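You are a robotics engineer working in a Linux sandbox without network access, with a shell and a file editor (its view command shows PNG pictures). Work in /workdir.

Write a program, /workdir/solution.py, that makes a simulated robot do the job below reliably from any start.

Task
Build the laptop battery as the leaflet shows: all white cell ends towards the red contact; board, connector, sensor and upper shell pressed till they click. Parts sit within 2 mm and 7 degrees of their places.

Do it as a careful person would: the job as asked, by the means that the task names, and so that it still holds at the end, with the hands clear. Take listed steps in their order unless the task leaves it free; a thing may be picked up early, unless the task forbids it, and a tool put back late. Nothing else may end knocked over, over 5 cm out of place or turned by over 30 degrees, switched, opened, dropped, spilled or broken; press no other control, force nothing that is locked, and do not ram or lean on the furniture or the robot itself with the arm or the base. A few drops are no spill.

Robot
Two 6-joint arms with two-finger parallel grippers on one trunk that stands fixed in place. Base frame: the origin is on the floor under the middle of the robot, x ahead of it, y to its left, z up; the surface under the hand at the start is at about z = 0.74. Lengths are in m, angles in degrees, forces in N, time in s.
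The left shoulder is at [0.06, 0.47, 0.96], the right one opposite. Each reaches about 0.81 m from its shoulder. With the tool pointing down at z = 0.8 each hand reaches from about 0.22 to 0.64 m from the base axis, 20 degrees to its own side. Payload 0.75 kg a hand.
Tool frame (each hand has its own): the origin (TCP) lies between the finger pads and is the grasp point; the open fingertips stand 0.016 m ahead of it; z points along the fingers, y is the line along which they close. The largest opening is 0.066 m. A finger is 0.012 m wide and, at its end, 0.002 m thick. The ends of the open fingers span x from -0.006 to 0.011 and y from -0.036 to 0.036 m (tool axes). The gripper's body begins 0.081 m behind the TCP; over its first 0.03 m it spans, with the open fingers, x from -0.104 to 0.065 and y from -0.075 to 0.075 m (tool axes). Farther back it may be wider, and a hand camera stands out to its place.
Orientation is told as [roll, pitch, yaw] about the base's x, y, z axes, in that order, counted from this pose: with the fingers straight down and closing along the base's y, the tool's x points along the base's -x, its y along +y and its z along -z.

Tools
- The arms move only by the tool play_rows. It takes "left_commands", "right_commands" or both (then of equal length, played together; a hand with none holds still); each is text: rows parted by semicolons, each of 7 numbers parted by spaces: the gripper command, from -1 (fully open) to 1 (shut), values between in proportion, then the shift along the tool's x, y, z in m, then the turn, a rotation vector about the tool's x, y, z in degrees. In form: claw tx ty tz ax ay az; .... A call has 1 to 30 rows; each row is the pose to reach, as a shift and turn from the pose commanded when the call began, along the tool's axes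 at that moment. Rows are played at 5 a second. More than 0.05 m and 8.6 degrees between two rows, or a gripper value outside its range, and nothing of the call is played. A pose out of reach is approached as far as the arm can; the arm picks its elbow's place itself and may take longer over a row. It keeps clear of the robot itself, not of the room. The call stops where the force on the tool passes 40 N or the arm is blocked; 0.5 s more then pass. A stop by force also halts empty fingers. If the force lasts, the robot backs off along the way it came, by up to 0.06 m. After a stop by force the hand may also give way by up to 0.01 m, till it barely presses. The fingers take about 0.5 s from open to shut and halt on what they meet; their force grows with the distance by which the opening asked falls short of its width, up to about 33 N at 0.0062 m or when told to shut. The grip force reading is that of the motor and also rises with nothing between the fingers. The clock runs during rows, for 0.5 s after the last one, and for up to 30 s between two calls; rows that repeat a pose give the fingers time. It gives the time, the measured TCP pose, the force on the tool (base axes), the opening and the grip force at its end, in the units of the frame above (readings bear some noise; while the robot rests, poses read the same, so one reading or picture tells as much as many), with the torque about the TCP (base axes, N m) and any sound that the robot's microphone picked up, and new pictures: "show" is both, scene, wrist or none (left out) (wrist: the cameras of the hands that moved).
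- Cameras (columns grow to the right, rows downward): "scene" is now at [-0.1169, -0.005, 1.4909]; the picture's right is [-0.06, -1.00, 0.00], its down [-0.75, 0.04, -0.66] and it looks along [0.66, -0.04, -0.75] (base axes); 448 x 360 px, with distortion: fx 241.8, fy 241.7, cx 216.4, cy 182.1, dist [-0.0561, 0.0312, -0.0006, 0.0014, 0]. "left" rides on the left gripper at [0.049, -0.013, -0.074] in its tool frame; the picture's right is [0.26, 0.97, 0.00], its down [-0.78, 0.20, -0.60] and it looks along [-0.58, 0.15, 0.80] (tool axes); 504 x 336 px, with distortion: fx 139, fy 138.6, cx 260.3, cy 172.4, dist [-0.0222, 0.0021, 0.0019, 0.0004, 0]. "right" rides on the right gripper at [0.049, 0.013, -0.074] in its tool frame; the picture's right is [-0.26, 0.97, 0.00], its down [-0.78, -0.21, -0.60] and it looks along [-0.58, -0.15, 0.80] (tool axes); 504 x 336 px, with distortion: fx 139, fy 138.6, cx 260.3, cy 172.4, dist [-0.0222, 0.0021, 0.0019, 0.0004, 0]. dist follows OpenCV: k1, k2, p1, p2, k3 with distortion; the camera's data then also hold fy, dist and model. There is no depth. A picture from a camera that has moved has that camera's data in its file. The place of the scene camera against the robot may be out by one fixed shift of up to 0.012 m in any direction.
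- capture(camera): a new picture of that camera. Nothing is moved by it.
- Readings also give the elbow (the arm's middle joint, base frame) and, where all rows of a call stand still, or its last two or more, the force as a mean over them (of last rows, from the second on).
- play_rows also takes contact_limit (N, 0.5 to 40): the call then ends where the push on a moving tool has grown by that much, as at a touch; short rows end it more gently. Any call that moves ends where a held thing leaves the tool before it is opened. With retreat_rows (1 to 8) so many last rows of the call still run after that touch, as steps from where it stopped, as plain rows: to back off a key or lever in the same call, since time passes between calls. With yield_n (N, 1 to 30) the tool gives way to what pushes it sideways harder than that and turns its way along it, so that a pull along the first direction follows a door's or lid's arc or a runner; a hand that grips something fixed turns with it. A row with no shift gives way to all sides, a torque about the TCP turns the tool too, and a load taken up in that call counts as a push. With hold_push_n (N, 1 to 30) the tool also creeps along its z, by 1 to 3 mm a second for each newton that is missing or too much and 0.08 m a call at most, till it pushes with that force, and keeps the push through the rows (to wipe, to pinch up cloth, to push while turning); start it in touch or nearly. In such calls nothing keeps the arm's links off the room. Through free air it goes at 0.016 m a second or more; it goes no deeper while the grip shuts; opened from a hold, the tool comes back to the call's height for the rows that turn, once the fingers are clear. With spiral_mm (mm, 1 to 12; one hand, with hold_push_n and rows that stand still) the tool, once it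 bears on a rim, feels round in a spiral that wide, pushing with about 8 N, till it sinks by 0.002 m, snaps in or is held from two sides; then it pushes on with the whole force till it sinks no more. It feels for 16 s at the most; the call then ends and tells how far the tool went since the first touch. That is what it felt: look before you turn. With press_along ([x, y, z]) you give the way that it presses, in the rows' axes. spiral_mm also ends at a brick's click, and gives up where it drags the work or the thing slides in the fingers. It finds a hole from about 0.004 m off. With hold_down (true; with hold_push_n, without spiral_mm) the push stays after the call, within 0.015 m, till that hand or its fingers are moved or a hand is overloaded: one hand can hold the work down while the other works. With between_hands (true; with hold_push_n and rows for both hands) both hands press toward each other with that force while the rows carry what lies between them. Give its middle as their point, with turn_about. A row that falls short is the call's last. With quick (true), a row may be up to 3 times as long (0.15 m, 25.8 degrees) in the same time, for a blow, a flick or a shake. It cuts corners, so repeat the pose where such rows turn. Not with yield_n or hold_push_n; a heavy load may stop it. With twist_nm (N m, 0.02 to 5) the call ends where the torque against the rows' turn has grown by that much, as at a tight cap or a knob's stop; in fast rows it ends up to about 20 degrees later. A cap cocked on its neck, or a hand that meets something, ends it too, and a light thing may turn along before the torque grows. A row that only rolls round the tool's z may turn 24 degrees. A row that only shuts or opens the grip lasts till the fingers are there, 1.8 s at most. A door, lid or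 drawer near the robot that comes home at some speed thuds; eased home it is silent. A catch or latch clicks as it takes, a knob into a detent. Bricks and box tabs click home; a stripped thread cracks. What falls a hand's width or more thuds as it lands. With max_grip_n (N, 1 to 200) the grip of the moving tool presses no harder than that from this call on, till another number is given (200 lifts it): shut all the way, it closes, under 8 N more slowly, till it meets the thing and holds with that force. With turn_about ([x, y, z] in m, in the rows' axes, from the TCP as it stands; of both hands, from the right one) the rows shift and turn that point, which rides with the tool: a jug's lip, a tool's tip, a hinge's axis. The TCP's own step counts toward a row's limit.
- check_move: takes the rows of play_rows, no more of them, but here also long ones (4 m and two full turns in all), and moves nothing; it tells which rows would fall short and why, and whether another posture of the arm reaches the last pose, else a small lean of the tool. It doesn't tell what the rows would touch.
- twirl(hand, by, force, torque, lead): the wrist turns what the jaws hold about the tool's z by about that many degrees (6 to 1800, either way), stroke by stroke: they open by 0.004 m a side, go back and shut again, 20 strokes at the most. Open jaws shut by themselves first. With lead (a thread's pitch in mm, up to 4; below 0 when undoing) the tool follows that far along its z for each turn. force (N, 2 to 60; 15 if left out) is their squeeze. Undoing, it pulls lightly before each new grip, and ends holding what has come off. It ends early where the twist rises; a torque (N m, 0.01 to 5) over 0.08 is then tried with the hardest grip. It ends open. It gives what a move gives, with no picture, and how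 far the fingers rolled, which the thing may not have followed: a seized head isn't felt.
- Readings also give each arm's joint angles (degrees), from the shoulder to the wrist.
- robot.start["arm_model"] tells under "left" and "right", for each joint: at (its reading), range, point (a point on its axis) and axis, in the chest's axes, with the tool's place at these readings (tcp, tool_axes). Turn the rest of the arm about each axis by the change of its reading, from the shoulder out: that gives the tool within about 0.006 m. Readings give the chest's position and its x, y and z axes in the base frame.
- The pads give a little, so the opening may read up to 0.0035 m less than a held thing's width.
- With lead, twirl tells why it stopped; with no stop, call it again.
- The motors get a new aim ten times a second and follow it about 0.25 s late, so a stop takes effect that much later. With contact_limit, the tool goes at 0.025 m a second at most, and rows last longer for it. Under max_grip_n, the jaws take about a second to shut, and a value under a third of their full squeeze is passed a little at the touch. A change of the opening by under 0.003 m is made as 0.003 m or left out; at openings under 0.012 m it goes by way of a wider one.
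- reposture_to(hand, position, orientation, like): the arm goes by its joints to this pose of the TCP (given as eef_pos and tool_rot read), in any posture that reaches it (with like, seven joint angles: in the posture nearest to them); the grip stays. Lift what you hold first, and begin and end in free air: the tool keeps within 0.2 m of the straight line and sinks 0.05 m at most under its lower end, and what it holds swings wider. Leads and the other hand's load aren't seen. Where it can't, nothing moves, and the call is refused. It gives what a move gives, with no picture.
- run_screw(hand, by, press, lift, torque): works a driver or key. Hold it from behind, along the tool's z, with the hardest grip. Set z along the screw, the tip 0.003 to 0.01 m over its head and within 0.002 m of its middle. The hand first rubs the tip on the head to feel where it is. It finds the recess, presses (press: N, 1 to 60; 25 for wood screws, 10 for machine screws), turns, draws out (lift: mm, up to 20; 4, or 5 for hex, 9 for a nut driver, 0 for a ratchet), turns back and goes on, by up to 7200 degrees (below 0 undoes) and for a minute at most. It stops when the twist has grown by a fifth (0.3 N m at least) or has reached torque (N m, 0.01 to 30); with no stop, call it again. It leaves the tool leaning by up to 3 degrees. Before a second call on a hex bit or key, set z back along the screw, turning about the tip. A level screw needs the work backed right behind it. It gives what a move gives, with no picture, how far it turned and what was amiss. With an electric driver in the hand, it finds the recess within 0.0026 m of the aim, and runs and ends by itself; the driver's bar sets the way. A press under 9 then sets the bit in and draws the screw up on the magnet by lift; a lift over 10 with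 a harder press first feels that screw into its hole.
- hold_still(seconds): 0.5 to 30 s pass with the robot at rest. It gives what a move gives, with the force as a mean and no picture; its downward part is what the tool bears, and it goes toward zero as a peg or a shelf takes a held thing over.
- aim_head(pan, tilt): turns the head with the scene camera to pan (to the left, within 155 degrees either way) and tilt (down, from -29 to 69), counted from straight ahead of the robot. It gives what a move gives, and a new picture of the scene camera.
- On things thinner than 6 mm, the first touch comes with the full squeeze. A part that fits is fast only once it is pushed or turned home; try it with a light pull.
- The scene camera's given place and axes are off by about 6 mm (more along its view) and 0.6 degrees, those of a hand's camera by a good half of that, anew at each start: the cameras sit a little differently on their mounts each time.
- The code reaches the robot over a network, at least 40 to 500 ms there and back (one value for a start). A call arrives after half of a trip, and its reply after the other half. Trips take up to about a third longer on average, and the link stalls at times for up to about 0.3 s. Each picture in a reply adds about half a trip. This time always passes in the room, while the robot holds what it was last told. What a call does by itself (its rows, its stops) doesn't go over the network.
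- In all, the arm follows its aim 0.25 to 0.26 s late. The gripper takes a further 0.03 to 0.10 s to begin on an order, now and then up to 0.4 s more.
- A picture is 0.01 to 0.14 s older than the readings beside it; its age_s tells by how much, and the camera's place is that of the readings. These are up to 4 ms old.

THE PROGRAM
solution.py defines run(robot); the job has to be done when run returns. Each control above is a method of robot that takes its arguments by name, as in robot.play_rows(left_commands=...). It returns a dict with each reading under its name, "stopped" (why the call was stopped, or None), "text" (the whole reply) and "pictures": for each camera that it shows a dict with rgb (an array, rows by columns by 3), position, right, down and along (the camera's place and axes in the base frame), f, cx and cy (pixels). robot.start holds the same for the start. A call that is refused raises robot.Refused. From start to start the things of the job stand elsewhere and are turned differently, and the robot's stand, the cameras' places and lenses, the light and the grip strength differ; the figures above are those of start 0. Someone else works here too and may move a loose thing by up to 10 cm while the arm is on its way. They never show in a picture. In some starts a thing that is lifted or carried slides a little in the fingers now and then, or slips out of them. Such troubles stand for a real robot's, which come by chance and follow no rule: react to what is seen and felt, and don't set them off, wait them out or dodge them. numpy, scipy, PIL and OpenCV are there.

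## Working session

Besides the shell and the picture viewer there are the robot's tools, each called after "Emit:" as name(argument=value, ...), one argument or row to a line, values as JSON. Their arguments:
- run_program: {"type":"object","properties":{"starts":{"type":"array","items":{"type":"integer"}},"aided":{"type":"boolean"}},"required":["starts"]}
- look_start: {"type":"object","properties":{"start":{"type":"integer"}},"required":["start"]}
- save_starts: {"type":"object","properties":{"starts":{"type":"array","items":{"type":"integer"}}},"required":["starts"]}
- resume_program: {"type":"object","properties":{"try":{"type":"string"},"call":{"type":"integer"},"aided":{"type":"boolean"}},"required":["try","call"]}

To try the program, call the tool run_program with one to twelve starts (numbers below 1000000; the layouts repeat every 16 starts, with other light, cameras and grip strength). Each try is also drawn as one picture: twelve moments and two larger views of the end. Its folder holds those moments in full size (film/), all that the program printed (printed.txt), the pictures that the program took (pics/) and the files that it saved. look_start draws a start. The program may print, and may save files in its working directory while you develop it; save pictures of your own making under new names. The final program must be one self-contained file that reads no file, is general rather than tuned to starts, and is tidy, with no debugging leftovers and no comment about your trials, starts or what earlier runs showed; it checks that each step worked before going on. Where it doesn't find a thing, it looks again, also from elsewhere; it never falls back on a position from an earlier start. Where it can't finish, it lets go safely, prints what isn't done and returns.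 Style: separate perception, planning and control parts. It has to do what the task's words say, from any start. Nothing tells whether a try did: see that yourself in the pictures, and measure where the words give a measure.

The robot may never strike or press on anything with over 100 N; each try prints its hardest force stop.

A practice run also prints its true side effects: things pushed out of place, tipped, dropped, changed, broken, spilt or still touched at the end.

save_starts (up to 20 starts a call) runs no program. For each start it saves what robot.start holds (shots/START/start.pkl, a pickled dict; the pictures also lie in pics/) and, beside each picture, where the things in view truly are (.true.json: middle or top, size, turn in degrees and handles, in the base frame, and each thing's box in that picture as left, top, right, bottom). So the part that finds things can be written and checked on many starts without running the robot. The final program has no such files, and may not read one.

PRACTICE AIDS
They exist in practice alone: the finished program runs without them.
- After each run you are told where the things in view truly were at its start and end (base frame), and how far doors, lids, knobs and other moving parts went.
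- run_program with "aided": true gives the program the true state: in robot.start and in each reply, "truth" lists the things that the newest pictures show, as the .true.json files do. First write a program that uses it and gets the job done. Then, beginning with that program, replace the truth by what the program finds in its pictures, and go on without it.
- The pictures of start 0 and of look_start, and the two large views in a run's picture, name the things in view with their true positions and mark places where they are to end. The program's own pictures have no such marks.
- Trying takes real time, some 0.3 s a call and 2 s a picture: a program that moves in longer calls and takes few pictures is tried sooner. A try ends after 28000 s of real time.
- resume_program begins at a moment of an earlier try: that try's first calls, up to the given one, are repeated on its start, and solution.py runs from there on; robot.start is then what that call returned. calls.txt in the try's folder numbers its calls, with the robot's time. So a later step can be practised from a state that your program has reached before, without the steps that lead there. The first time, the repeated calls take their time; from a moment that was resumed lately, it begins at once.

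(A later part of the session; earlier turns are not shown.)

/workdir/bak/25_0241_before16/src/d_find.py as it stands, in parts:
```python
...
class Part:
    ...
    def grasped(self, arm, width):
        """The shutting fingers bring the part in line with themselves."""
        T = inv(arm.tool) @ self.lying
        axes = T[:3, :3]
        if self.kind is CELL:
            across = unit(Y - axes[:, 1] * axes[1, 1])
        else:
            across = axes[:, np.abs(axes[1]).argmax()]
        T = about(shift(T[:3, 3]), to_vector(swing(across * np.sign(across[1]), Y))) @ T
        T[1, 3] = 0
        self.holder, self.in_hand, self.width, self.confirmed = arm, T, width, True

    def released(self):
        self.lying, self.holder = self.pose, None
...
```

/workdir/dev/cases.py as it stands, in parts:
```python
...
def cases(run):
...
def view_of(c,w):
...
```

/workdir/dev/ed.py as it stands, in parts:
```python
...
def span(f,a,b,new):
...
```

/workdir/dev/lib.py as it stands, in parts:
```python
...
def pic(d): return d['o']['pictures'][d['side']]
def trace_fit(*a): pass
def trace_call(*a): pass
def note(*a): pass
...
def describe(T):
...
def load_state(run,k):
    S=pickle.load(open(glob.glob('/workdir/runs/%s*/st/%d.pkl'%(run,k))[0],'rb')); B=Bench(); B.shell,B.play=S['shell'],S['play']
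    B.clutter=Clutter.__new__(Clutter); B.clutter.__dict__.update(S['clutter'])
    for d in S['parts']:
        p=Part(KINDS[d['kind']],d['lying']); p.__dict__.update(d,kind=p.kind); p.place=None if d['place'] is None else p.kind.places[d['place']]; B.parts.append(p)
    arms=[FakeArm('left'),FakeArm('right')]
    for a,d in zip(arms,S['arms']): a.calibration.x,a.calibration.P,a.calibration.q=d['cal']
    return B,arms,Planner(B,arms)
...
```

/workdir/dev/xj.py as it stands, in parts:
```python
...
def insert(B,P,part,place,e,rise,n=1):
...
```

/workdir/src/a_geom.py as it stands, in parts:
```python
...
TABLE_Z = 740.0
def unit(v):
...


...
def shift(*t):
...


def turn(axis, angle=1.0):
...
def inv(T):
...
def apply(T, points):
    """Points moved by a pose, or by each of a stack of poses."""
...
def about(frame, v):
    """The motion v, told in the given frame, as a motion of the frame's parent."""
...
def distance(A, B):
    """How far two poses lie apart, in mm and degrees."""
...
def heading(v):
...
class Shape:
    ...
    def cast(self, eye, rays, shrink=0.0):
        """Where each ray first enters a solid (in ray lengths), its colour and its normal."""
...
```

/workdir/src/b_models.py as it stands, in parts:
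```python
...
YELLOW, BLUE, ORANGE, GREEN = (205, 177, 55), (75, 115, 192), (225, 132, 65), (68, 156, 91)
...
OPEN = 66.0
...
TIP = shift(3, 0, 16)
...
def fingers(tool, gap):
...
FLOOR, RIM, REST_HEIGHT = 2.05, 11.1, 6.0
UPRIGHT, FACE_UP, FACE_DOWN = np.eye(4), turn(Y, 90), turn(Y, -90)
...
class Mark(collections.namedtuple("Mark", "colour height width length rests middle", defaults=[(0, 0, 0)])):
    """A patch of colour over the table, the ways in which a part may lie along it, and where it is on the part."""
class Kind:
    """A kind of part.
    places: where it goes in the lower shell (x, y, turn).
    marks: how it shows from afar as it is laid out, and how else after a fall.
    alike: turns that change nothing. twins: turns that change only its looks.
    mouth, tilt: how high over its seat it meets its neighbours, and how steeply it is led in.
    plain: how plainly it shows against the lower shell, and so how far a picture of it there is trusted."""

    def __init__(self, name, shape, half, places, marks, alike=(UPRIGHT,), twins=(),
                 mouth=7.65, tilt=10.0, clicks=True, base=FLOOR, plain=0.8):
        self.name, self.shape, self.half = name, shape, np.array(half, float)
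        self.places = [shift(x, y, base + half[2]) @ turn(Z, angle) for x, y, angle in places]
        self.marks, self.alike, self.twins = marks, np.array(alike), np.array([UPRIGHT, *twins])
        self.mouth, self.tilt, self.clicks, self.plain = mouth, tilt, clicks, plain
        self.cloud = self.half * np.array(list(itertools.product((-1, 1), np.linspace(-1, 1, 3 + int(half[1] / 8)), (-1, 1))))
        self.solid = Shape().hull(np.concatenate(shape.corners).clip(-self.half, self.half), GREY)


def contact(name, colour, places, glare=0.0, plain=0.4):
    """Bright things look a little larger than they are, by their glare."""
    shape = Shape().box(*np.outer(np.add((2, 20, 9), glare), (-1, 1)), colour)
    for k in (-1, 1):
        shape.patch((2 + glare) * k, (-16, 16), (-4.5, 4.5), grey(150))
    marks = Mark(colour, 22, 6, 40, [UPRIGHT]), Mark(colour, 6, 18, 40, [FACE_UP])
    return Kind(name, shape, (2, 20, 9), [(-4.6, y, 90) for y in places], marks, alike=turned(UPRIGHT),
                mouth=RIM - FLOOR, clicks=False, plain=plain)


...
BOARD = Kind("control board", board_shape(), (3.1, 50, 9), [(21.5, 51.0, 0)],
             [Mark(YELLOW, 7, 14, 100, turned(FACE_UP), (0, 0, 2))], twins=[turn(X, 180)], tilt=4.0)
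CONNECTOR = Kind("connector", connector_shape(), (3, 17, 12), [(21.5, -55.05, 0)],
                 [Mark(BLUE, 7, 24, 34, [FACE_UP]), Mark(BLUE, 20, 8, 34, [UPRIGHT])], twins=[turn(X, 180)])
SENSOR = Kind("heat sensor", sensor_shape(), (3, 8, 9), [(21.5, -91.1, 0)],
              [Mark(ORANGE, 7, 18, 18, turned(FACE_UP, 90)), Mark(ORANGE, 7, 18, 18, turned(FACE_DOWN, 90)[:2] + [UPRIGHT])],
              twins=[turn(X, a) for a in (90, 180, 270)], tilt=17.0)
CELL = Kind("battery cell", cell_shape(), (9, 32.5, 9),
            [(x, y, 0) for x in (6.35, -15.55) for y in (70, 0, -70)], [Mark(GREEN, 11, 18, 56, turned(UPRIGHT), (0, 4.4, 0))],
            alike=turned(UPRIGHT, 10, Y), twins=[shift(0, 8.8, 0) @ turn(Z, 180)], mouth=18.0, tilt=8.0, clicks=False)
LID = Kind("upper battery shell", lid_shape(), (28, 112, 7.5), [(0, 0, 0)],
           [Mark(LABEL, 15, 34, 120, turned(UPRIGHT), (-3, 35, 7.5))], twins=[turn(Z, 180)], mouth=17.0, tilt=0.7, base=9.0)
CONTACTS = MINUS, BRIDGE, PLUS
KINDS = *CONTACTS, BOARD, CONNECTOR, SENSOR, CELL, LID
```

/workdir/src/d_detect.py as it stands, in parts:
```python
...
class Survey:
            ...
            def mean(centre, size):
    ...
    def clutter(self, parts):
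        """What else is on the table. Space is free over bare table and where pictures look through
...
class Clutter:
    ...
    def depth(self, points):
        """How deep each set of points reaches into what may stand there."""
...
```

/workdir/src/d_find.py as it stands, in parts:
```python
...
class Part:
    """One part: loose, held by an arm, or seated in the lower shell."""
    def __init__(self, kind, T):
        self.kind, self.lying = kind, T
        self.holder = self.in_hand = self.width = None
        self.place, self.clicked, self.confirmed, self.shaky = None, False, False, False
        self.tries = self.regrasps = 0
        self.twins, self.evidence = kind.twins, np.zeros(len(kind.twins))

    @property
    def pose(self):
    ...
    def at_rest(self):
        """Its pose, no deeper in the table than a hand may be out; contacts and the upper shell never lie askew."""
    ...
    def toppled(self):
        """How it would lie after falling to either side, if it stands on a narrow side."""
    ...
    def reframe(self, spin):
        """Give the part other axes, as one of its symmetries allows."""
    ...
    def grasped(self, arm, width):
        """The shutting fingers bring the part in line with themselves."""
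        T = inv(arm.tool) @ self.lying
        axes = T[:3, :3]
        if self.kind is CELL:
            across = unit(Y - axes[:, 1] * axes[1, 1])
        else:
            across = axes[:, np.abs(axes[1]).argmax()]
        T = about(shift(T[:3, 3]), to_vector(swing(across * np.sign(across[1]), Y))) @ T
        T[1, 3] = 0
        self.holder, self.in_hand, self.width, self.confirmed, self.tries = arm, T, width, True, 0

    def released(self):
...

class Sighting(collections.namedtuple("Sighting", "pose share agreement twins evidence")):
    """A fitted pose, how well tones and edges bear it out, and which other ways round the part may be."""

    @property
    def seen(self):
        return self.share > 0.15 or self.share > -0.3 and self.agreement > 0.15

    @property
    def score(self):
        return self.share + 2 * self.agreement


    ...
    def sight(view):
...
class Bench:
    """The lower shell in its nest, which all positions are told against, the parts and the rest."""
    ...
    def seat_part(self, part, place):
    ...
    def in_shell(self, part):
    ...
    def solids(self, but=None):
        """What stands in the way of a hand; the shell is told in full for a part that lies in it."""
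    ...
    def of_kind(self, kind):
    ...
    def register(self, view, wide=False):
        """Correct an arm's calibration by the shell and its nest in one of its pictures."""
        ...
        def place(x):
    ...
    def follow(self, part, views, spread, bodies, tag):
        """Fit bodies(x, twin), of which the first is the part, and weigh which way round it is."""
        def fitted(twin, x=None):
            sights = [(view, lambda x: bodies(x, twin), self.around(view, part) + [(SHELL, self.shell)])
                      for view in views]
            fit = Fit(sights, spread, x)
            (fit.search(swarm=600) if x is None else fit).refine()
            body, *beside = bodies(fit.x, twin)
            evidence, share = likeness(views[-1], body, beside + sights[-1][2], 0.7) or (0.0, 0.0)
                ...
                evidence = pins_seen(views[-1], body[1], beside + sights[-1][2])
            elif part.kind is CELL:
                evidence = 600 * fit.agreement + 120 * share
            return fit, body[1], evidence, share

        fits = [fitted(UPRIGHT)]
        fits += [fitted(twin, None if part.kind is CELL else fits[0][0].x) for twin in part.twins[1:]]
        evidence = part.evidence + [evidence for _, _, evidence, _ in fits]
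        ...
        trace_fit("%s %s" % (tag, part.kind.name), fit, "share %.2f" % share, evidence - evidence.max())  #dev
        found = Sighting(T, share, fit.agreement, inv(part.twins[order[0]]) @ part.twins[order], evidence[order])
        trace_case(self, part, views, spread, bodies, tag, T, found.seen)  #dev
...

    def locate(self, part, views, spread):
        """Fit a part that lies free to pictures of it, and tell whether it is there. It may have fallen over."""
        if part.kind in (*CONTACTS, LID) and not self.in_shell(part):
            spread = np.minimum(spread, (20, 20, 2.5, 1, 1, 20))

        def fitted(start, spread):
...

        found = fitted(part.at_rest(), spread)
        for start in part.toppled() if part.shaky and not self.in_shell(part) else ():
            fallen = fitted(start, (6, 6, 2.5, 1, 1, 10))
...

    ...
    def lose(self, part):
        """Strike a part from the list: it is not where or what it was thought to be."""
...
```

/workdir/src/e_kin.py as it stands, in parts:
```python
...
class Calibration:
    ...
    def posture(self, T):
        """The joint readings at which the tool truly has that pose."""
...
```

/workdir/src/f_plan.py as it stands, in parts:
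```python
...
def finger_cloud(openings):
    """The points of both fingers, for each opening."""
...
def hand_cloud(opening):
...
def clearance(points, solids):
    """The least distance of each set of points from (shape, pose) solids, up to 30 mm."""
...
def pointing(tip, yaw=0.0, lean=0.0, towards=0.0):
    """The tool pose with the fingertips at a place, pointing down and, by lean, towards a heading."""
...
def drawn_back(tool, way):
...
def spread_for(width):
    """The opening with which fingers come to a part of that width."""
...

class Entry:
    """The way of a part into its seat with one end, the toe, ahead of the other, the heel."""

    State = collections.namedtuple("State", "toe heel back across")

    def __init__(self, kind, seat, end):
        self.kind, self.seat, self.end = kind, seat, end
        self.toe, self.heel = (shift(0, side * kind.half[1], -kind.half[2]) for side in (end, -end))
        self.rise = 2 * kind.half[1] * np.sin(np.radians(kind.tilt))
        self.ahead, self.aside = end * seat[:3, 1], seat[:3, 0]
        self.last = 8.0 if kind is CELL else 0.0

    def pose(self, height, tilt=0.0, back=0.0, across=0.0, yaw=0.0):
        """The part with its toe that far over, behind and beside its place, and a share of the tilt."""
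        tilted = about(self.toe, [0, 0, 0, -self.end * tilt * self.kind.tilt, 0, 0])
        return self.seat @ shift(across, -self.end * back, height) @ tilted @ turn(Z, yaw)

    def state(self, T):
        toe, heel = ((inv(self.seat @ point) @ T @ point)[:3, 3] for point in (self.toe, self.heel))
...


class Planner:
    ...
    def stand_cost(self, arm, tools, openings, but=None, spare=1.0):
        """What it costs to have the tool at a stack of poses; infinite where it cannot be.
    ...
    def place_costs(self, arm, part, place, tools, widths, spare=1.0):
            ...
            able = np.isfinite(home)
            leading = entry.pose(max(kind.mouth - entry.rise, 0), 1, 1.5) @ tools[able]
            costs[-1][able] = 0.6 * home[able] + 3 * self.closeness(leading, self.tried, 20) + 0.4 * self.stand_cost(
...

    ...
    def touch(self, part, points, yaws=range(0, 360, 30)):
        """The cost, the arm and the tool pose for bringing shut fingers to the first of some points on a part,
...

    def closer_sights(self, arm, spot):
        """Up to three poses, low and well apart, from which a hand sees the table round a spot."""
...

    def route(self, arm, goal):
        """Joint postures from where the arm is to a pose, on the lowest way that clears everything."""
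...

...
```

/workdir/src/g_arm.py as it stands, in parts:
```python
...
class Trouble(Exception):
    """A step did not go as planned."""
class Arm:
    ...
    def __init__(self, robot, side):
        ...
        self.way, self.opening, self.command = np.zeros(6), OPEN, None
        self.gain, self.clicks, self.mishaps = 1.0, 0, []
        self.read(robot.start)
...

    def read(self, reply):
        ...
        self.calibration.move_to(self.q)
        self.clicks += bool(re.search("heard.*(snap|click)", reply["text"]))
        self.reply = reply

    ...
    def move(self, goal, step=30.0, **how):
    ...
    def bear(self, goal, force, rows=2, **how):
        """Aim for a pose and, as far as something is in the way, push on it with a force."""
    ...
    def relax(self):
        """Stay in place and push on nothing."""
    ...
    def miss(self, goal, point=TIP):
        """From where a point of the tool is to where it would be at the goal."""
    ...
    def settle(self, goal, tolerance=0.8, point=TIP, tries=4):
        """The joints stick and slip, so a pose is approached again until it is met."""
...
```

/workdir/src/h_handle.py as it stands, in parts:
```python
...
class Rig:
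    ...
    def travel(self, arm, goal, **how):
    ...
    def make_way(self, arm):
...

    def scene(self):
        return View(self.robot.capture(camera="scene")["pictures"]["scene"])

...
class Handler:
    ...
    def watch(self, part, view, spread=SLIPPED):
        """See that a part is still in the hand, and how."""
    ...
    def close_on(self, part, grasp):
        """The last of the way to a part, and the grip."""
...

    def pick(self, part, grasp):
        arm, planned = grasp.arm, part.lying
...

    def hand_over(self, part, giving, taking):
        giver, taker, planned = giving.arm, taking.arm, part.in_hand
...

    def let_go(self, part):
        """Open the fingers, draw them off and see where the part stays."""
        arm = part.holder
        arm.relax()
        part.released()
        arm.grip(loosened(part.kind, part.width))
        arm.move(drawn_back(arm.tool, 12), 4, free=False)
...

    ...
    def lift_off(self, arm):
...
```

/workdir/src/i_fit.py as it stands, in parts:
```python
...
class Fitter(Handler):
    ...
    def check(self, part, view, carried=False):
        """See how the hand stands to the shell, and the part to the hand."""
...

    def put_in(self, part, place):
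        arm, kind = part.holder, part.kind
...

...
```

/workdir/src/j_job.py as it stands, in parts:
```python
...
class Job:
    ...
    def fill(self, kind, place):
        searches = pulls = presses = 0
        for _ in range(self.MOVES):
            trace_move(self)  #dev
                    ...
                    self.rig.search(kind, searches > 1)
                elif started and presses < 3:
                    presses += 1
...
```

```bash
cd /workdir && python3 - <<'E'
import sys; sys.path.insert(0,'dev'); from ed import *
# --- models
sub('b_models.py','''    mouth, tilt: how high over its seat it meets its neighbours, and how steeply it is led in.
''','''    mouth, tilt: how high over its seat it meets its neighbours, and how steeply it is led in.
    catch: how high over its seat it is held up till it is pressed and clicks; 0 if it has no catch.
''')
sub('b_models.py','mouth=7.65, tilt=10.0, clicks=True, base=FLOOR, plain=0.8):','mouth=7.65, tilt=10.0, catch=0.0, base=FLOOR, plain=0.8):')
sub('b_models.py','self.mouth, self.tilt, self.clicks, self.plain = mouth, tilt, clicks, plain','self.mouth, self.tilt, self.catch, self.plain = mouth, tilt, catch, plain')
sub('b_models.py','mouth=RIM - FLOOR, clicks=False, plain=plain)','mouth=RIM - FLOOR, plain=plain)')
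sub('b_models.py','twins=[turn(X, 180)], tilt=4.0)','twins=[turn(X, 180)], tilt=4.0, catch=1.0)')
sub('b_models.py','Mark(BLUE, 20, 8, 34, [UPRIGHT])], twins=[turn(X, 180)])','Mark(BLUE, 20, 8, 34, [UPRIGHT])], twins=[turn(X, 180)], catch=4.0)')
sub('b_models.py','tilt=17.0)','tilt=17.0, catch=1.0)')
sub('b_models.py','mouth=18.0, tilt=8.0, clicks=False)','mouth=18.0, tilt=8.0)')
sub('b_models.py','twins=[turn(Z, 180)], mouth=17.0, tilt=0.7, base=9.0)','twins=[shift(-5.9, 69.75, 0) @ turn(Z, 180)],\n           mouth=17.0, tilt=0.7, catch=1.0, base=9.0)')
# --- bench
sub('d_find.py','''        self.place, self.clicked, self.confirmed, self.shaky = None, False, False, False
        self.tries = self.regrasps = 0
        self.twins, self.evidence = kind.twins, np.zeros(len(kind.twins))
''','''        self.place, self.confirmed, self.shaky = None, False, False
        self.tries = self.regrasps = self.presses = 0
        self.doubt()

    def doubt(self):
        """Leave it open which way round it is."""
        self.twins, self.evidence = self.kind.twins, np.zeros(len(self.kind.twins))

    @property
    def undecided(self):
        return len(self.twins) > 1 and np.ptp(self.evidence) < 6
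''')
sub('d_find.py','''        self.holder, self.in_hand, self.width, self.confirmed, self.tries = arm, T, width, True, 0
''','''        self.holder, self.in_hand, self.width, self.confirmed = arm, T, width, True
        self.tries = self.presses = 0
''')
sub('d_find.py','''"Sighting", "pose share agreement twins evidence")):''','''"Sighting", "kind pose share agreement twins evidence")):''')
sub('d_find.py','''        return self.share > 0.15 or self.share > -0.3 and self.agreement > 0.15
''','''        if self.kind is LID:
            return self.agreement > 0.3
        return self.share > 0.15 or self.share > -0.3 and self.agreement > 0.15
''')
sub('d_find.py','''            elif part.kind is CELL:
                evidence = 600 * fit.agreement + 120 * share
''','''            elif part.kind in (CELL, LID):
                evidence = 600 * fit.agreement + 120 * share * (part.kind is CELL)
''')
sub('d_find.py','None if part.kind is CELL else fits[0][0].x)','None if part.kind in (CELL, LID) else fits[0][0].x)')
sub('d_find.py','found = Sighting(T, share,','found = Sighting(part.kind, T, share,')
sub('d_find.py','''        """Fit a part that lies free to pictures of it, and tell whether it is there. It may have fallen over."""
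''','''        """Fit a part that lies free to pictures of it, and tell whether it is there.
        It may have fallen over, and a long one may have been pushed along its length."""
''')
sub('d_find.py','''        for start in part.toppled() if part.shaky''','''        if found.share < 0.6 and part.kind.half[1] > 30 and spread[0] > 5 and not self.in_shell(part):
            step, count = min(0.4 * part.kind.half[1], 25), 3 if part.kind is LID else 2
            pushed = max((fitted(part.at_rest() @ shift(0, k * step, 0), spread) for k in range(-count, count + 1) if k),
                         key=lambda sighting: sighting.score)
            found = pushed if pushed.score > found.score + 0.2 and pushed.agreement > found.agreement else found
        for start in part.toppled() if part.shaky''')
# --- arm
sub('g_arm.py','self.gain, self.clicks, self.mishaps = 1.0, 0, []','self.gain, self.clicked, self.mishaps = 1.0, False, []')
sub('g_arm.py','self.clicks += bool(','self.clicked |= bool(')
# --- planning
span('f_plan.py','class Entry:','    def pose(self, height','''class Entry:
    """The way of a part into its seat with one end, the toe, ahead of the other, the heel.
    deep: how high the toe is as it slides. low, slant: its height and the share of the tilt as the heel goes in.
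    Neither may bring the part to bear on its catch."""

    State = collections.namedtuple("State", "toe heel back across")

    def __init__(self, kind, seat, end):
        self.kind, self.seat, self.end = kind, seat, end
        self.toe, self.heel = (shift(0, side * kind.half[1], -kind.half[2]) for side in (end, -end))
        self.ahead, self.aside = end * seat[:3, 1], seat[:3, 0]
        rise = 2 * kind.half[1] * np.sin(np.radians(kind.tilt))
        self.deep = max(kind.mouth - rise, kind.catch - 0.3 * rise)
        self.slant = min(0.6, (kind.mouth - kind.catch - 2.4) / (0.7 * rise))
        self.low = max(self.deep - 1, kind.catch - 0.3 * self.slant * rise - 0.5)
        self.last = 8.0 if kind is CELL else 0.0

''')
sub('f_plan.py','entry.pose(max(kind.mouth - entry.rise, 0), 1, 1.5)','entry.pose(entry.deep, 1, 1.5)')
span('f_plan.py','    def closer_sights(self','    def route(self','''    def best_sights(self, arm, tools, costs, apart):
        """Up to three of some poses for looking from, well apart from each other."""
        costs = (costs + self.stand_cost(arm, tools, OPEN) + self.bench.clutter.depth(apply(tools, hand_cloud(OPEN)))
                 + abs(arm.calibration.posture(tools)[:, 5]) / 90)
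        chosen = []
        while len(chosen) < 3 and costs.min() < 9:
            chosen.append(tools[costs.argmin()])
            costs[np.linalg.norm(tools[:, :2, 3] - chosen[-1][:2, 3], axis=1) < apart] = np.inf
        return chosen

    def tools_round(self, spot, low, high, lean, count):
        """Poses by chance, with the fingertips in a box round a spot on the table."""
        chance = np.random.default_rng(len(self.bench.decoys))
        offsets, angles = chance.uniform(low, high, (count, 3)), chance.uniform((-180, 0, -180), (180, lean, 180), (count, 3))
        return np.array([pointing(np.r_[spot[:2], TABLE_Z] + offset, *angle) for offset, angle in zip(offsets, angles)])

    def closer_sights(self, arm, spot):
        """Low poses from which a hand sees the table round a spot."""
        tools = self.tools_round(spot, (-110, -110, 70), (70, 110, 120), 30, 1000)
        aim = apply(inv(tools), [np.r_[spot[:2], TABLE_Z]])[:, 0]
        return self.best_sights(arm, tools, np.hypot(aim[:, 0] - 55, aim[:, 1]) / 20, 70)

    def side_sights(self, arm, part):
        """Poses from which a hand sees one of a part's long edges squarely and at full length."""
        T, half = part.lying, part.kind.half
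        tools, worth = self.tools_round(T[:3, 3], (-80, -80, 15), (80, 80, 60), 45, 6000), []
        for side in 1, -1:
            ends = apply(inv(tools) @ T, half * [(0, -1, side), (0, 1, side)])
            rays, seen = ends - arm.mount[:3, 3], apply(inv(arm.mount), ends)
            pixels = seen[..., :2] / seen[..., 2:].clip(1)
            free = np.isinf(cast(fingers(UPRIGHT, OPEN), arm.mount[:3, 3], rays.reshape(-1, 3))[0]).reshape(-1, 2)
            facing = -side * (rays.mean(1) * (T[:3, 2] @ tools[:, :3, :3])).sum(1) / np.linalg.norm(rays.mean(1), axis=1)
            shown = (facing > 0.5) & (free & (np.abs(pixels) < (1.5, 1.05)).all(-1)).all(1)
            worth.append(shown * facing * np.linalg.norm(pixels[:, 0] - pixels[:, 1], axis=1))
        worth = np.max(worth, 0) * (clearance(apply(tools, hand_cloud(OPEN)), self.bench.solids()) > 10)
        return self.best_sights(arm, tools, 1 / (worth + 1e-6), 30)

''')
# --- handling
sub('h_handle.py','''    def scene(self):''','''    def listen(self):
        """Forget the clicks that have been heard so far."""
        for arm in self.arms:
            arm.clicked = False

    def scene(self):''')
span('h_handle.py','    def pick(self, part, grasp):','    def hand_over(','''    def look_for_pins(self, part, arm):
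        """Look at the connector from the side till it is plain which edge has the pins."""
        for goal in self.planner.side_sights(arm, part):
            if part.undecided:
                arm.opening = OPEN
                self.sight(part, [self.rig.travel(arm, goal, show=True)], self.ROUGH)

    def come_to(self, part, grasp):
        """Bring the open fingers up to a part, and tell whether the grasp still fits it."""
        arm, planned = grasp.arm, part.lying
        if part.kind is CONNECTOR and part.undecided:
            self.look_for_pins(part, arm)
            if distance(planned, part.lying)[1] > 25:
                return False
        arm.opening = max(spread_for(grasp.width), 30)
        views = [self.rig.travel(arm, drawn_back(part.lying @ grasp.tool, 45), show=True)]
        self.sight(part, views, self.ROUGH)
        tips = apply(part.lying @ grasp.tool, finger_cloud(arm.opening))
        for other in self.bench.parts:
            if other is not part and other.place is None and clearance(tips, [(other.kind.solid, other.lying)]) < 8:
                self.bench.locate(other, views, self.ROUGH / 2)
        if distance(planned, part.lying)[1] > 25 or np.isinf(
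                self.planner.stand_cost(arm, part.lying @ grasp.tool[None], spread_for(grasp.width), part, 0.3)[0]):
            return False
        arm.opening, planned = spread_for(grasp.width), part.lying
        views.append(arm.move(drawn_back(planned @ grasp.tool, 15), 15, show=True))
        self.sight(part, views, self.NEAR)
        return distance(planned, part.lying)[1] < 25

    def pick(self, part, grasp):
        if part.tries > 4:
            self.bench.lose(part)
            raise Trouble("the %s cannot be picked up" % part.kind.name)
        part.tries += 1
        self.planner.tried.append(part.lying @ grasp.tool)
        self.rig.make_way(grasp.arm)
        if self.come_to(part, grasp):
            self.close_on(part, grasp)
        self.planner.tried.pop()
        if part.holder:
            self.watch(part, grasp.arm.move(shift(0, 0, 24) @ grasp.arm.tool, 8, show=True))

''')
sub('h_handle.py','''        arm = part.holder
        arm.relax()
        part.released()
''','''        arm = part.holder
        arm.bear(arm.tool, -1.5 * Z, 1)
        part.released()
''')
sub('h_handle.py','''"""Open the fingers, draw them off and see where the part stays."""''','''"""Ease off without lifting, open the fingers, draw them off and see where the part stays."""''')
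# --- fitting
span('i_fit.py','    def put_in(self',None,'''    def snapped(self, part):
        return part.kind.catch > 0 and any(arm.clicked for arm in self.rig.arms)

    def put_in(self, part, place):
        kind = part.kind
        self.rig.make_way(part.holder)
        _, spin, entry = self.planner.entry(part, place)
        part.reframe(spin)
        try:
            if not (self.fold_on if kind is LID else self.lead_in)(part, entry):
                return
        except Trouble:
            if not self.snapped(part):
                raise
        view = self.let_go(part)
        if kind is not LID:
            part.lying = self.bench.seat(place) @ shift(0, 0, 1 + kind.catch / 2)
        if kind is CONNECTOR and not self.snapped(part):
            part.doubt()
        self.review(part, place, view)

    def carry(self, part, tool, slip):
        """Bring a part over the shell, and tell whether it is still held as it was."""
        planned = part.in_hand
        self.check(part, self.rig.travel(part.holder, tool, show=True), True)
        return np.less(distance(planned, part.in_hand), (slip, 8)).all()

    def lead_in(self, part, entry):
        """Bring a part into its slot and press it home; False if that has to be planned anew."""
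        arm, kind = part.holder, part.kind

        def tool(*where, **how):
            return entry.pose(*where, **how) @ inv(part.in_hand)

        if not self.carry(part, tool(kind.mouth + 20, 1, self.SPARE), 3):
            return False
        part.twins, part.evidence = part.twins[:1], part.evidence[:1]
        if kind in (CONNECTOR, SENSOR):
            self.feel_height(part, entry, tool)
        for across in 0, 0, 0.6, -0.6, 0, 1.2, -1.2, 0, 0.6, -0.6:
            if self.lead_toe(part, entry, tool, across) and self.lower_heel(part, entry, tool):
                if kind is CELL or self.work_down(part, entry, tool):
                    break
            if self.snapped(part):
                break
            arm.relax()
        else:
            self.planner.tried.append(arm.tool)
            raise Trouble("the %s does not find its slot" % kind.name)
        if kind.catch and not self.snapped(part):
            self.press(part, arm, -self.bench.shell[:3, 0])
        return True

    def feel_height(self, part, entry, tool):
        """Stand a part on the wall beside its slot, which tells how far out the hand's height is."""
        arm, wall = part.holder, RIM - FLOOR
        self.check(part, arm.move(tool(wall + 6, across=-2.2), 4, show=True))
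        arm.settle(tool(wall + 3.5, across=-2.2), 0.9)
        arm.move(tool(wall - 5.5, across=-2.2), 2.5, free=False)
        error = np.mean(entry.state(part.pose)[:2]) - wall
        note("felt", entry.state(part.pose), "error %.1f" % error)  #dev
        if abs(error) < 3.5:
            entry.seat = shift(error * Z) @ entry.seat

    def lead_toe(self, part, entry, tool, across):
        """Dip the toe, and tell whether it has gone into the slot."""
        arm, top = part.holder, max(part.kind.mouth, RIM - FLOOR)
        self.check(part, arm.move(tool(top + 5, 1, self.SPARE, across), 4, show=True))
        tolerance = 1.2 - 0.6 * np.abs(entry.aside)
        arm.settle(tool(top + 3, 1, self.SPARE, across), tolerance, part.in_hand @ entry.toe)
        note("hover", entry.state(part.pose))  #dev
        arm.move(tool(entry.deep - 0.4, 1, self.SPARE, across), 2.5, free=False)
        note("dip", entry.state(part.pose), "wanted %.1f" % entry.deep)  #dev
        return entry.state(part.pose).toe < (entry.deep + top) / 2

    def lower_heel(self, part, entry, tool):
        """Push the toe against the slot's end and let the heel down; tell whether it has gone in.
        A tall part is pushed less, or it would turn in the fingers."""
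        arm, ease = part.holder, min(1, 9 / part.kind.half[2])
        for force in 0.8, 1.6, 2.6:
            arm.bear(tool(entry.deep - 0.4, 1), ease * force * (entry.ahead - 0.7 * Z), 3)
            state = entry.state(part.pose)
            note("slide", state)  #dev
            if state.back < -4:
                return False
            if state.back > 1.2 and force < 2.5:
                continue
            arm.bear(tool(entry.low, entry.slant), ease * force * (entry.ahead - Z))
            note("heel", entry.state(part.pose))  #dev
            if entry.state(part.pose).heel < part.kind.mouth - 1.2:
                arm.bear(tool(entry.last), 0.4 * entry.ahead, 3)
                note("level", entry.state(part.pose))  #dev
                return True
        return False

    def work_down(self, part, entry, tool):
        """Rock a part under a light push till it is down, and tell whether it is."""
        arm, kind, height = part.holder, part.kind, np.inf
        enough = (kind.catch + kind.mouth) / 2 if kind.catch else 3.2
        for amount in 0, 1, 1.8, 2.5:
            for along, across in ((1, 1), (-1, -1), (1, -1), (-1, 1)) if amount else ():
                push = amount * (0.5 * along * entry.ahead + 0.3 * across * entry.aside)
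                arm.bear(tool(0, yaw=along * across * amount * 15 / kind.half[1]), push - 2.5 * Z, rest=0)
            self.check(part, arm.bear(tool(0), -2.5 * Z, show=True))
            note("down", entry.state(part.pose))  #dev
            before, height = height, max(entry.state(part.pose)[:2])
            if height < kind.catch + 1.2 or before - 0.4 < height < enough or self.snapped(part):
                break
        return height < enough

    def press(self, part, arm, inward):
        """Press down harder and harder till a part clicks. A slight slant keeps the shell from tipping."""
        start = arm.tool
        for force in range(6, 27 if part.kind.catch else 9, 2):
            arm.bear(start, force * (0.08 * inward - Z), 1)
            note("press", force, "reads %.0f" % arm.force, -arm.miss(start))  #dev
            if self.snapped(part) or arm.force > 33 or np.linalg.norm(arm.miss(start)) > 7:
                break

    def review(self, part, place, view):
        """See whether a part that has been let go sits in its place. A click is proof of that."""
        bench, spread = self.bench, part.kind.plain * np.array([1, 1, 3, 3, 3, 1.5])
        bench.register(view)
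        if self.snapped(part):
            return bench.seat_part(part, place)
        seen = bench.locate(part, [view], spread)
        for goal in () if seen else self.planner.closer_sights(view.arm, part.lying[:3, 3]):
            view = self.rig.travel(view.arm, goal, show=True)
            bench.register(view)
            seen = seen or bench.locate(part, [view], 2 * spread)
        offset = bench.offset(part, place)
        note("review", part.kind.name, offset.ravel(), seen)  #dev
        if not seen:
            bench.lose(part)
            raise Trouble("the %s is not in its place" % part.kind.name)
        if not part.kind.catch and max(np.abs(offset[:, :2]).max(), offset[:, 2].max()) < 3:
            bench.seat_part(part, place)

    def is_started(self, part, place):
        """Whether a loose part is in its slot, but not home, and pressing on it may help."""
        offset = self.bench.offset(part, place)
        return part.presses < 3 and np.abs(offset[:, :2]).max() < 2.5 and offset[:, 2].max() < part.kind.mouth - 1.0

    def press_home(self, part, place):
        """Press with the fingertips on a part that is in its slot."""
        bench, kind = self.bench, part.kind
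        heights = bench.offset(part, place)[:, 2]
        along = 0.5 * min(kind.half[1], 50) * np.clip(heights[1] - heights[0], -1, 1)
        across = heading(part.lying[:3, 1]) - 90
        part.presses += 1

        def point():
            return apply(part.lying, along * Y) + kind.half[2] * Z

        cost, arm, tool = self.planner.touch(part, [point() + 3 * Z], (across, across + 180))
        if np.isinf(cost):
            raise Trouble("the %s cannot be pressed" % kind.name)
        self.rig.make_way(arm)
        tool, arm.opening = shift(-point() - 3 * Z) @ tool, 36
        view = self.rig.travel(arm, drawn_back(shift(point()) @ tool, 25), show=True)
        bench.register(view)
        bench.locate(part, [view], self.NEAR / 2)
        arm.opening = 0
        self.touch(arm, shift(point()) @ tool)
        self.press(part, arm, -bench.shell[:3, 0])
        part.lying = shift((bench.seat(place)[2, 3] - part.lying[2, 3]) / 2 * Z) @ part.lying
        self.review(part, place, self.lift_off(arm))

    def fold_on(self, lid, entry):
        """Hook a front corner of the upper shell over the lip, draw it up to the lip, and fold it down.
        It is pressed at once only if it is held near its middle. False if that has to be planned anew."""
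        arm, seat, grip = lid.holder, entry.seat, (inv(lid.in_hand) @ TIP)[1, 3]
        end, central = 1 if grip > 0 else -1, abs(grip) < 62
        corners = LID.half * [(-1, end, -1), (-1, -end, -1), (1, end, -1), (1, -end, -1)]
        inward = seat[:3, 0] - end * seat[:3, 1]

        def tool(height, out=(0, 0), tilt=0.0, roll=0.0):
            tipped = about(shift(corners[0]), [0, 0, 0, -end * tilt, -roll, 0])
            return seat @ shift(-out[0], end * out[1], height) @ tipped @ inv(lid.in_hand)

        def state():
            return apply(inv(seat) @ lid.pose, corners) - corners

        if not self.carry(lid, tool(26, (65, 0)), 5):
            return False
        arm.move(tool(22), 15)
        arm.settle(tool(20, (0, 0), 0.7, 4), 1.0)
        arm.move(tool(6, (0.5, 0.5), 0.7, 4), 4)
        for count, out in enumerate([(1, 1), (1, 1), (2, 2), (0.3, 2), (2, 0.3)]):
            if count:
                arm.relax()
            arm.move(tool(4.5, out, 0.7, 4), 3, free=False)
            arm.settle(tool(4, out, 0.7, 4), 0.8)
            note("lid hover", state().ravel())  #dev
            arm.bear(tool(-1, out, 0.7, 4), -1.0 * Z, 3)
            note("lid corner", state().ravel())  #dev
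            arm.bear(tool(0, (0, 0), 0.7, 4), 1.5 * inward - 1.5 * Z, 3)
            note("lid drawn", state().ravel())  #dev
            arm.bear(tool(0, (0, 0), 0, 4), 1.5 * inward - 2 * Z, 2)
            note("lid edge", state().ravel())  #dev
            arm.bear(tool(0), 1.0 * inward - 3 * Z, 4)
            note("lid folded", state().ravel())  #dev
            self.check(lid, arm.bear(tool(0), -4 * Z, show=True))
            note("lid seen", state().ravel())  #dev
            level = state()[:, 2].max() < 5.5
            if central:
                self.press(lid, arm, 0 * X)
            note("lid pressed", state().ravel())  #dev
            if self.snapped(lid) or level and (count > 1 or not central):
                break
        return True
''')
# --- job
sub('j_job.py','''        searches = pulls = presses = 0
''','''        searches = pulls = 0
        self.rig.listen()
''')
span('j_job.py','                elif started and presses < 3:','                else:\n                    near','''                elif started:
                    self.hands.press_home(started[0], place)
''')
E
grep -n "rise\|clicks\|\.clicked" src/*.py dev/trace.py | cut -c1-150; sed -i "s/for a,d in zip(arms,S\['arms'\]): a.calibration.x,a.calibration.P,a.calibration.q=d\['cal'\]/for a,d in zip(arms,S['arms']): a.calibration.x,a.calibration.P,a.calibration.q=d['cal']; a.mount=d['mount']/" dev/lib.py; ls runs | tail -15; cat dev/build
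```

```text
src/b_models.py:101:    catch: how high over its seat it is held up till it is pressed and clicks; 0 if it has no catch.
src/c_fit.py:160:    def linearise(self, place, x, spread):
src/c_fit.py:239:        parts = [(outline, *outline.linearise(place, self.x, self.spread)) for outline, place in self.outlines()]
src/f_plan.py:140:        rise = 2 * kind.half[1] * np.sin(np.radians(kind.tilt))
src/f_plan.py:141:        self.deep = max(kind.mouth - rise, kind.catch - 0.3 * rise)
src/f_plan.py:142:        self.slant = min(0.6, (kind.mouth - kind.catch - 2.4) / (0.7 * rise))
src/f_plan.py:143:        self.low = max(self.deep - 1, kind.catch - 0.3 * self.slant * rise - 0.5)
src/g_arm.py:18:        self.gain, self.clicked, self.mishaps = 1.0, False, []
src/g_arm.py:29:        self.clicked |= bool(re.search("heard.*(snap|click)", reply["text"]))
src/h_handle.py:28:        """Forget the clicks that have been heard so far."""
src/h_handle.py:30:            arm.clicked = False
src/i_fit.py:17:        return part.kind.catch > 0 and any(arm.clicked for arm in self.rig.arms)
src/i_fit.py:127:        """Press down harder and harder till a part clicks. A slight slant keeps the shell from tipping."""
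016_start54
016_start57
017_start64
017_start65
017_start67
017_start68
017_start69
017_start71
017_start72
017_start74
017_start75
017_start76
017_start78
017_start79
018_start65
#!/bin/bash
cd /workdir; cat src/a_*.py src/[b-z]_*.py dev/trace.py "$@" > solution.py; python3 -m py_compile solution.py
```

```bash
cd /workdir && cat > dev/t_side.py <<'E'
from lib import *
for run in ('017_start64','017_start65','017_start67','017_start69','017_start71','017_start74','017_start75','017_start79'):
    B,arms,P=load_state(run,4); part=B.of_kind(CONNECTOR)[0]
    for arm in arms:
        t=time.time(); gs=P.side_sights(arm,part); out=[]
        for g in gs:
            cam=g@arm.mount; T=part.lying; best=None
            for side in(1,-1):
                pts=apply(T,[(0,-14,12*side),(0,14,12*side)]); f=side*T[:3,2]@unit(cam[:3,3]-pts.mean(0)); p=apply(inv(cam),pts); px=139*p[:,:2]/p[:,2:]
                if f>0.4: best='f %.2f per %.1f px %s %s h %.0f'%(f,np.linalg.norm(px[0]-px[1])/28*4.1,px.mean(0).round(),describe(g),(g@TIP)[2,3]-740)
            out.append(best)
        print(run[-2:],part.lying[:2,3].round(),arm.side,'%.1fs'%(time.time()-t),out)
E
dev/py dev/t_side.py
cat > dev/t_lid.py <<'E'
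from cases import *
C=[c for c in cases('017') if c['kind']==7 and c['tag']=='lying']
for c in C:
    B=Bench(); B.shell=c['shell']; B.parts=[Part(KINDS[k],T) for k,T in c['others']]
    if not c['true']: continue
    p=Part(LID,c['start']); B.parts.append(p)
    if len(c['twins'])==1: p.twins,p.evidence=p.twins[:1],p.evidence[:1]
    if c['name'].startswith('017_69') and c['fit']>C[[x['name'][:6] for x in C].index('017_69')]['fit']+6: continue
    vs=[view_of(c,w) for w in c['views']]; got=[]
    globals()['trace_fit']=lambda *a:None
    import lib; lib.trace_fit=lambda tag,fit,*m: got.append((round(fit.agreement,2),m[0][6:]))
    t=time.time(); seen=B.locate(p,vs,c['spread'])
    print(c['name'],'shell' if B.in_shell(p) else '','sp %.0f'%c['spread'][0],'start %.0f'%np.linalg.norm(c['start'][:3,3]-c['true']['at']),'old %.1f'%np.linalg.norm(c['T'][:3,3]-c['true']['at']),c['seen'],'new %.1f'%np.linalg.norm(p.lying[:3,3]-c['true']['at']),seen,'yaw %.0f/%.0f'%(heading(p.lying[:3,0]),c['true']['yaw']+90),len(p.twins),max(got),len(got),'%.0fs'%(time.time()-t),flush=True)
E
timeout 550 dev/py dev/t_lid.py
```

```text
64 [ 305. -105.] left 0.7s ['f 0.56 per 12.3 px [ 147. -111.] lean 43 h 59', 'f 0.59 per 7.8 px [ -36. -110.] lean 39 h 41', 'f 0.58 per 7.5 px [ 97. -80.] lean 35 h 44']
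64 [ 305. -105.] right 0.9s ['f 0.68 per 9.5 px [-104.  -89.] lean 21 h 22', 'f 0.65 per 9.3 px [131. -63.] lean 15 h 20', 'f 0.64 per 9.7 px [-59. -91.] lean 35 h 22']
65 [ 292. -188.] left 0.6s ['f 0.61 per 5.6 px [  21. -105.] lean 33 h 56', 'f 0.67 per 4.5 px [ -9. -51.] lean 37 h 37', 'f 0.61 per 5.1 px [ -2. -97.] lean 40 h 50']
65 [ 292. -188.] right 0.9s ['f 0.60 per 10.5 px [-141.  -47.] lean 34 h 32', 'f 0.57 per 10.1 px [-139.  -70.] lean 26 h 38', 'f 0.53 per 7.2 px [ 91. -57.] lean 10 h 25']
67 [278. -15.] left 0.8s ['f 0.61 per 9.3 px [-107.  -89.] lean 27 h 40', 'f 0.59 per 6.6 px [ -16. -107.] lean 32 h 35', 'f 0.60 per 5.6 px [-62. -75.] lean 23 h 21']
67 [278. -15.] right 0.9s ['f 0.51 per 5.6 px [ 30. -75.] lean 23 h 22', 'f 0.56 per 6.4 px [-46. -92.] lean 25 h 25', 'f 0.56 per 5.4 px [-84. -50.] lean 8 h 36']
69 [ 305. -262.] left 0.6s ['f 0.82 per 4.8 px [ 50. -65.] lean 35 h 33']
69 [ 305. -262.] right 0.8s ['f 0.72 per 8.1 px [-120.  -59.] lean 20 h 26', 'f 0.73 per 7.3 px [-113.  -93.] lean 25 h 42', 'f 0.53 per 11.6 px [ 137. -115.] lean 33 h 56']
71 [ 598. -250.] left 0.6s []
71 [ 598. -250.] right 0.8s ['f 0.66 per 8.6 px [-104.  -87.] lean 21 h 22', 'f 0.62 per 8.4 px [ -61. -104.] lean 35 h 33', 'f 0.65 per 9.2 px [155. -91.] lean 41 h 57']
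74 [368. -11.] left 0.8s ['f 0.60 per 8.4 px [-120.  -87.] lean 9 h 29', 'f 0.52 per 10.5 px [-129. -138.] lean 41 h 38', 'f 0.64 per 5.5 px [-47. -48.] lean 16 h 17']
74 [368. -11.] right 0.8s ['f 0.65 per 10.0 px [ 133. -106.] lean 8 h 17', 'f 0.65 per 7.8 px [  75. -103.] lean 28 h 39', 'f 0.73 per 6.0 px [ 49. -55.] lean 27 h 22']
75 [422. 178.] left 0.8s ['f 0.72 per 12.2 px [ 133. -109.] lean 30 h 22', 'f 0.63 per 12.7 px [ 135. -120.] lean 34 h 33', 'f 0.67 per 9.8 px [-101. -114.] lean 42 h 46']
75 [422. 178.] right 0.7s []
79 [298. -35.] left 0.8s ['f 0.61 per 9.1 px [-133.  -89.] lean 9 h 29', 'f 0.54 per 6.8 px [-78. -83.] lean 7 h 31', 'f 0.55 per 7.0 px [ -48. -115.] lean 36 h 33']
79 [298. -35.] right 0.9s ['f 0.80 per 9.0 px [131. -82.] lean 23 h 21', 'f 0.63 per 9.6 px [ 122. -124.] lean 42 h 21', 'f 0.76 per 5.4 px [ 41. -79.] lean 34 h 34']
017_64:100  sp 3 start 60 old 57.3 False new 60.5 False yaw 6/6 2 (0.06, '-0.52') 1 0s
017_64:201  sp 6 start 54 old 37.2 True new 2.2 True yaw 17/17 1 (0.61, '0.41') 7 2s
017_64:202  sp 2 start 37 old 39.7 True new 37.2 False yaw 17/17 1 (0.21, '-0.10') 1 0s
017_64:217 shell sp 1 start 44 old 43.3 True new 44.2 False yaw -2/-3 1 (0.28, '0.71') 1 0s
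017_64:218 shell sp 6 start 43 old 43.1 True new 43.1 True yaw -3/-3 1 (0.42, '0.73') 1 0s
017_64:219 shell sp 2 start 43 old 39.8 True new 39.8 True yaw -3/-3 1 (0.43, '0.65') 1 1s
017_64:234 shell sp 1 start 40 old 41.0 True new 41.0 True yaw -0/0 1 (0.37, '0.69') 1 0s
017_64:235 shell sp 6 start 41 old 45.9 True new 45.9 True yaw -0/0 1 (0.39, '0.69') 1 0s
017_64:236 shell sp 2 start 46 old 45.3 True new 45.3 True yaw -0/0 1 (0.38, '0.63') 1 1s
017_64:251  sp 2 start 43 old 42.6 True new 43.1 False yaw 2/3 1 (0.29, '0.36') 1 0s
017_64:252  sp 6 start 43 old 42.1 False new 3.1 True yaw 2/3 1 (0.51, '0.10') 7 1s
017_64:253  sp 6 start 71 old 71.9 True new 1.9 True yaw 3/3 2 (0.56, '0.05') 7 2s
017_64:254  sp 2 start 72 old 71.7 False new 71.7 True yaw -177/3 1 (0.47, '-0.41') 1 0s
017_65:272  sp 6 start 4 old 0.8 True new 0.8 True yaw -1/-1 2 (0.53, '0.71') 1 0s
017_65:273  sp 2 start 1 old 0.6 True new 0.6 True yaw -1/-1 1 (0.53, '0.41') 1 0s
017_65:284  sp 2 start 7 old 0.8 True new 0.8 True yaw -22/-22 1 (0.62, '0.00') 1 0s
017_65:285  sp 6 start 1 old 1.9 True new 1.9 True yaw -21/-21 1 (0.55, '0.48') 7 1s
017_65:286  sp 2 start 2 old 1.8 True new 1.8 True yaw -21/-21 1 (0.56, '0.37') 1 1s
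017_65:301 shell sp 1 start 20 old 21.2 False new 20.0 False yaw -2/7 1 (0.05, '-0.12') 1 0s
017_65:303 shell sp 2 start 20 old 18.6 True new 20.0 False yaw -2/7 1 (0.2, '0.57') 1 0s
017_65:306 shell sp 6 start 19 old 0.9 True new 0.9 True yaw 6/7 1 (0.44, '0.62') 1 0s
017_65:307 shell sp 2 start 1 old 10.6 True new 10.6 True yaw 7/7 1 (0.48, '0.00') 1 1s
017_65:308 shell sp 6 start 11 old 8.8 True new 8.8 True yaw 7/7 1 (0.39, '0.00') 1 0s
017_65:309 shell sp 2 start 9 old 11.0 True new 8.8 False yaw 7/7 1 (0.3, '0.00') 1 0s
017_65:310 shell sp 6 start 11 old 6.1 True new 6.1 True yaw 7/6 1 (0.32, '0.54') 1 0s
017_65:311 shell sp 2 start 6 old 4.1 True new 6.1 False yaw 7/6 1 (0.25, '0.61') 1 0s
017_65:312 shell sp 6 start 72 old 78.5 True new 71.8 False yaw 36/6 2 (0.08, '0.10') 1 1s
017_65:313 shell sp 6 start 79 old 70.8 True new 78.5 False yaw -156/6 1 (0.25, '0.43') 1 0s
017_65:314 shell sp 2 start 71 old 71.4 True new 70.8 False yaw -174/6 1 (0.23, '0.26') 1 1s
017_65:315 shell sp 6 start 71 old 70.6 True new 71.0 False yaw -174/8 1 (0.22, '0.00') 1 0s
017_65:316 shell sp 2 start 71 old 75.3 True new 71.3 False yaw -172/8 1 (0.25, '0.00') 1 0s
017_68:297  sp 6 start 1 old 1.5 True new 71.1 True yaw -12/168 2 (0.6, '0.00') 7 2s
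017_68:298  sp 2 start 1 old 1.4 True new 1.3 True yaw 168/168 1 (0.54, '0.15') 1 0s
017_68:305 shell sp 1 start 1 old 0.5 True new 0.5 True yaw -0/0 1 (0.6, '0.77') 1 0s
017_69:226  sp 6 start 1 old 1.6 True new 0.7 True yaw 15/16 2 (0.56, '0.00') 7 2s
017_69:227  sp 6 start 1 old 7.5 True new 69.6 True yaw -164/16 1 (0.42, '0.00') 7 1s
017_69:228  sp 9 start 7 old 7.2 True new 7.1 False yaw 178/4 1 (0.3, '0.00') 7 1s
017_69:229  sp 6 start 7 old 6.4 True new 70.4 True yaw -176/4 1 (0.33, '0.00') 7 1s
017_69:230  sp 9 start 9 old 10.0 True new 9.1 False yaw 178/-4 1 (0.34, '0.00') 7 1s
017_69:231  sp 6 start 10 old 11.2 True new 11.2 True yaw 180/-4 1 (0.38, '0.00') 7 1s
017_69:232  sp 9 start 22 old 16.3 True new 16.3 True yaw 176/-4 1 (0.36, '0.00') 7 1s
017_71:208  sp 6 start 3 old 6.9 True new 6.9 True yaw 1/1 1 (0.5, '0.00') 7 1s
017_71:209  sp 9 start 14 old 9.9 True new 1.4 True yaw -5/-5 1 (0.67, '0.00') 7 2s
017_71:210  sp 6 start 10 old 1.2 True new 0.9 True yaw -5/-5 2 (0.4, '0.60') 7 2s
017_71:211  sp 6 start 1 old 1.8 True new 1.3 True yaw -5/-5 1 (0.37, '0.63') 1 0s
017_71:212  sp 2 start 1 old 1.6 True new 1.2 True yaw -5/-5 1 (0.39, '0.51') 1 0s
017_71:227 shell sp 1 start 4 old 0.3 True new 0.3 True yaw 0/0 1 (0.38, '0.00') 1 0s
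017_71:229 shell sp 1 start 0 old 0.6 True new 0.6 True yaw 0/0 1 (0.61, '0.67') 1 0s
017_71:231 shell sp 1 start 1 old 2.0 True new 2.0 True yaw -0/0 1 (0.53, '0.68') 1 0s
017_72:123  sp 3 start 1 old 0.8 True new 0.8 True yaw 180/180 2 (0.58, '0.57') 1 1s
017_72:205  sp 6 start 1 old 0.8 True new 0.8 True yaw 180/180 1 (0.65, '0.61') 1 0s
017_72:206  sp 2 start 1 old 0.5 True new 0.5 True yaw 180/180 1 (0.64, '0.56') 1 0s
017_72:209  sp 2 start 2 old 1.2 True new 1.2 True yaw -171/189 1 (0.62, '0.63') 1 0s
017_72:210  sp 6 start 1 old 1.9 True new 1.9 True yaw -171/189 1 (0.55, '0.05') 7 1s
017_72:211  sp 2 start 2 old 1.9 True new 1.9 True yaw -171/189 1 (0.58, '0.00') 1 0s
017_72:218 shell sp 1 start 1 old 0.6 True new 0.6 True yaw 0/0 1 (0.6, '0.77') 1 0s
017_74:199  sp 6 start 3 old 2.1 True new 1.7 True yaw 2/2 2 (0.58, '0.14') 7 2s
017_74:200  sp 9 start 5 old 1.5 True new 1.4 True yaw 7/6 2 (0.59, '0.32') 7 3s
017_74:201  sp 6 start 1 old 1.5 True new 1.4 True yaw 6/6 1 (0.62, '0.61') 1 0s
017_74:202  sp 2 start 1 old 1.3 True new 1.3 True yaw 6/6 1 (0.6, '0.27') 1 0s
017_74:217 shell sp 1 start 3 old 1.6 True new 1.6 True yaw -0/0 1 (0.57, '0.86') 1 0s
017_74:219 shell sp 1 start 2 old 0.9 True new 0.9 True yaw 0/0 1 (0.6, '0.81') 1 0s
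017_74:221 shell sp 1 start 2 old 2.4 True new 2.4 True yaw 0/0 1 (0.59, '0.74') 1 0s
017_75:213  sp 6 start 2 old 0.9 True new 0.9 True yaw -2/-2 2 (0.54, '0.75') 1 0s
017_75:214  sp 2 start 1 old 0.6 True new 0.6 True yaw -2/-2 1 (0.52, '0.00') 1 0s
017_75:229 shell sp 1 start 1 old 0.8 True new 0.8 True yaw -0/0 1 (0.56, '0.00') 1 0s
017_75:231 shell sp 1 start 1 old 1.3 True new 1.3 True yaw 0/0 1 (0.62, '0.88') 1 0s
017_75:233 shell sp 1 start 2 old 0.6 True new 0.6 True yaw 0/0 1 (0.61, '0.87') 1 0s
017_76:203  sp 6 start 2 old 1.1 True new 1.1 True yaw -11/-11 2 (0.46, '0.63') 1 0s
017_76:204  sp 2 start 1 old 1.1 True new 1.1 True yaw -11/-11 1 (0.47, '0.53') 1 0s
017_76:211 shell sp 1 start 1 old 0.9 True new 0.9 True yaw 0/0 1 (0.5, '0.80') 1 0s
017_78:229  sp 6 start 2 old 2.6 True new 2.6 True yaw -12/-12 2 (0.56, '0.00') 7 2s
017_78:230  sp 6 start 3 old 2.4 True new 2.4 True yaw -12/-12 2 (0.55, '0.51') 7 2s
017_78:231  sp 2 start 2 old 2.3 True new 2.3 True yaw -12/-12 1 (0.53, '0.11') 1 0s
017_78:238 shell sp 1 start 3 old 1.5 True new 1.5 True yaw 0/0 1 (0.58, '0.88') 1 0s
017_79:214  sp 6 start 2 old 1.3 True new 70.9 True yaw 3/183 2 (0.6, '0.00') 7 2s
017_79:215  sp 2 start 1 old 1.0 True new 1.0 True yaw -177/183 1 (0.51, '0.00') 1 0s
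017_79:218  sp 2 start 1 old 1.0 True new 1.0 True yaw -179/181 1 (0.53, '0.00') 1 0s
017_79:219  sp 6 start 1 old 1.0 True new 1.0 True yaw -179/181 1 (0.54, '0.58') 7 1s
017_79:220  sp 2 start 1 old 1.0 True new 1.0 True yaw -179/181 1 (0.56, '0.32') 1 0s
017_79:227 shell sp 1 start 1 old 0.7 True new 0.7 True yaw -0/0 1 (0.35, '0.79') 1 0s
```

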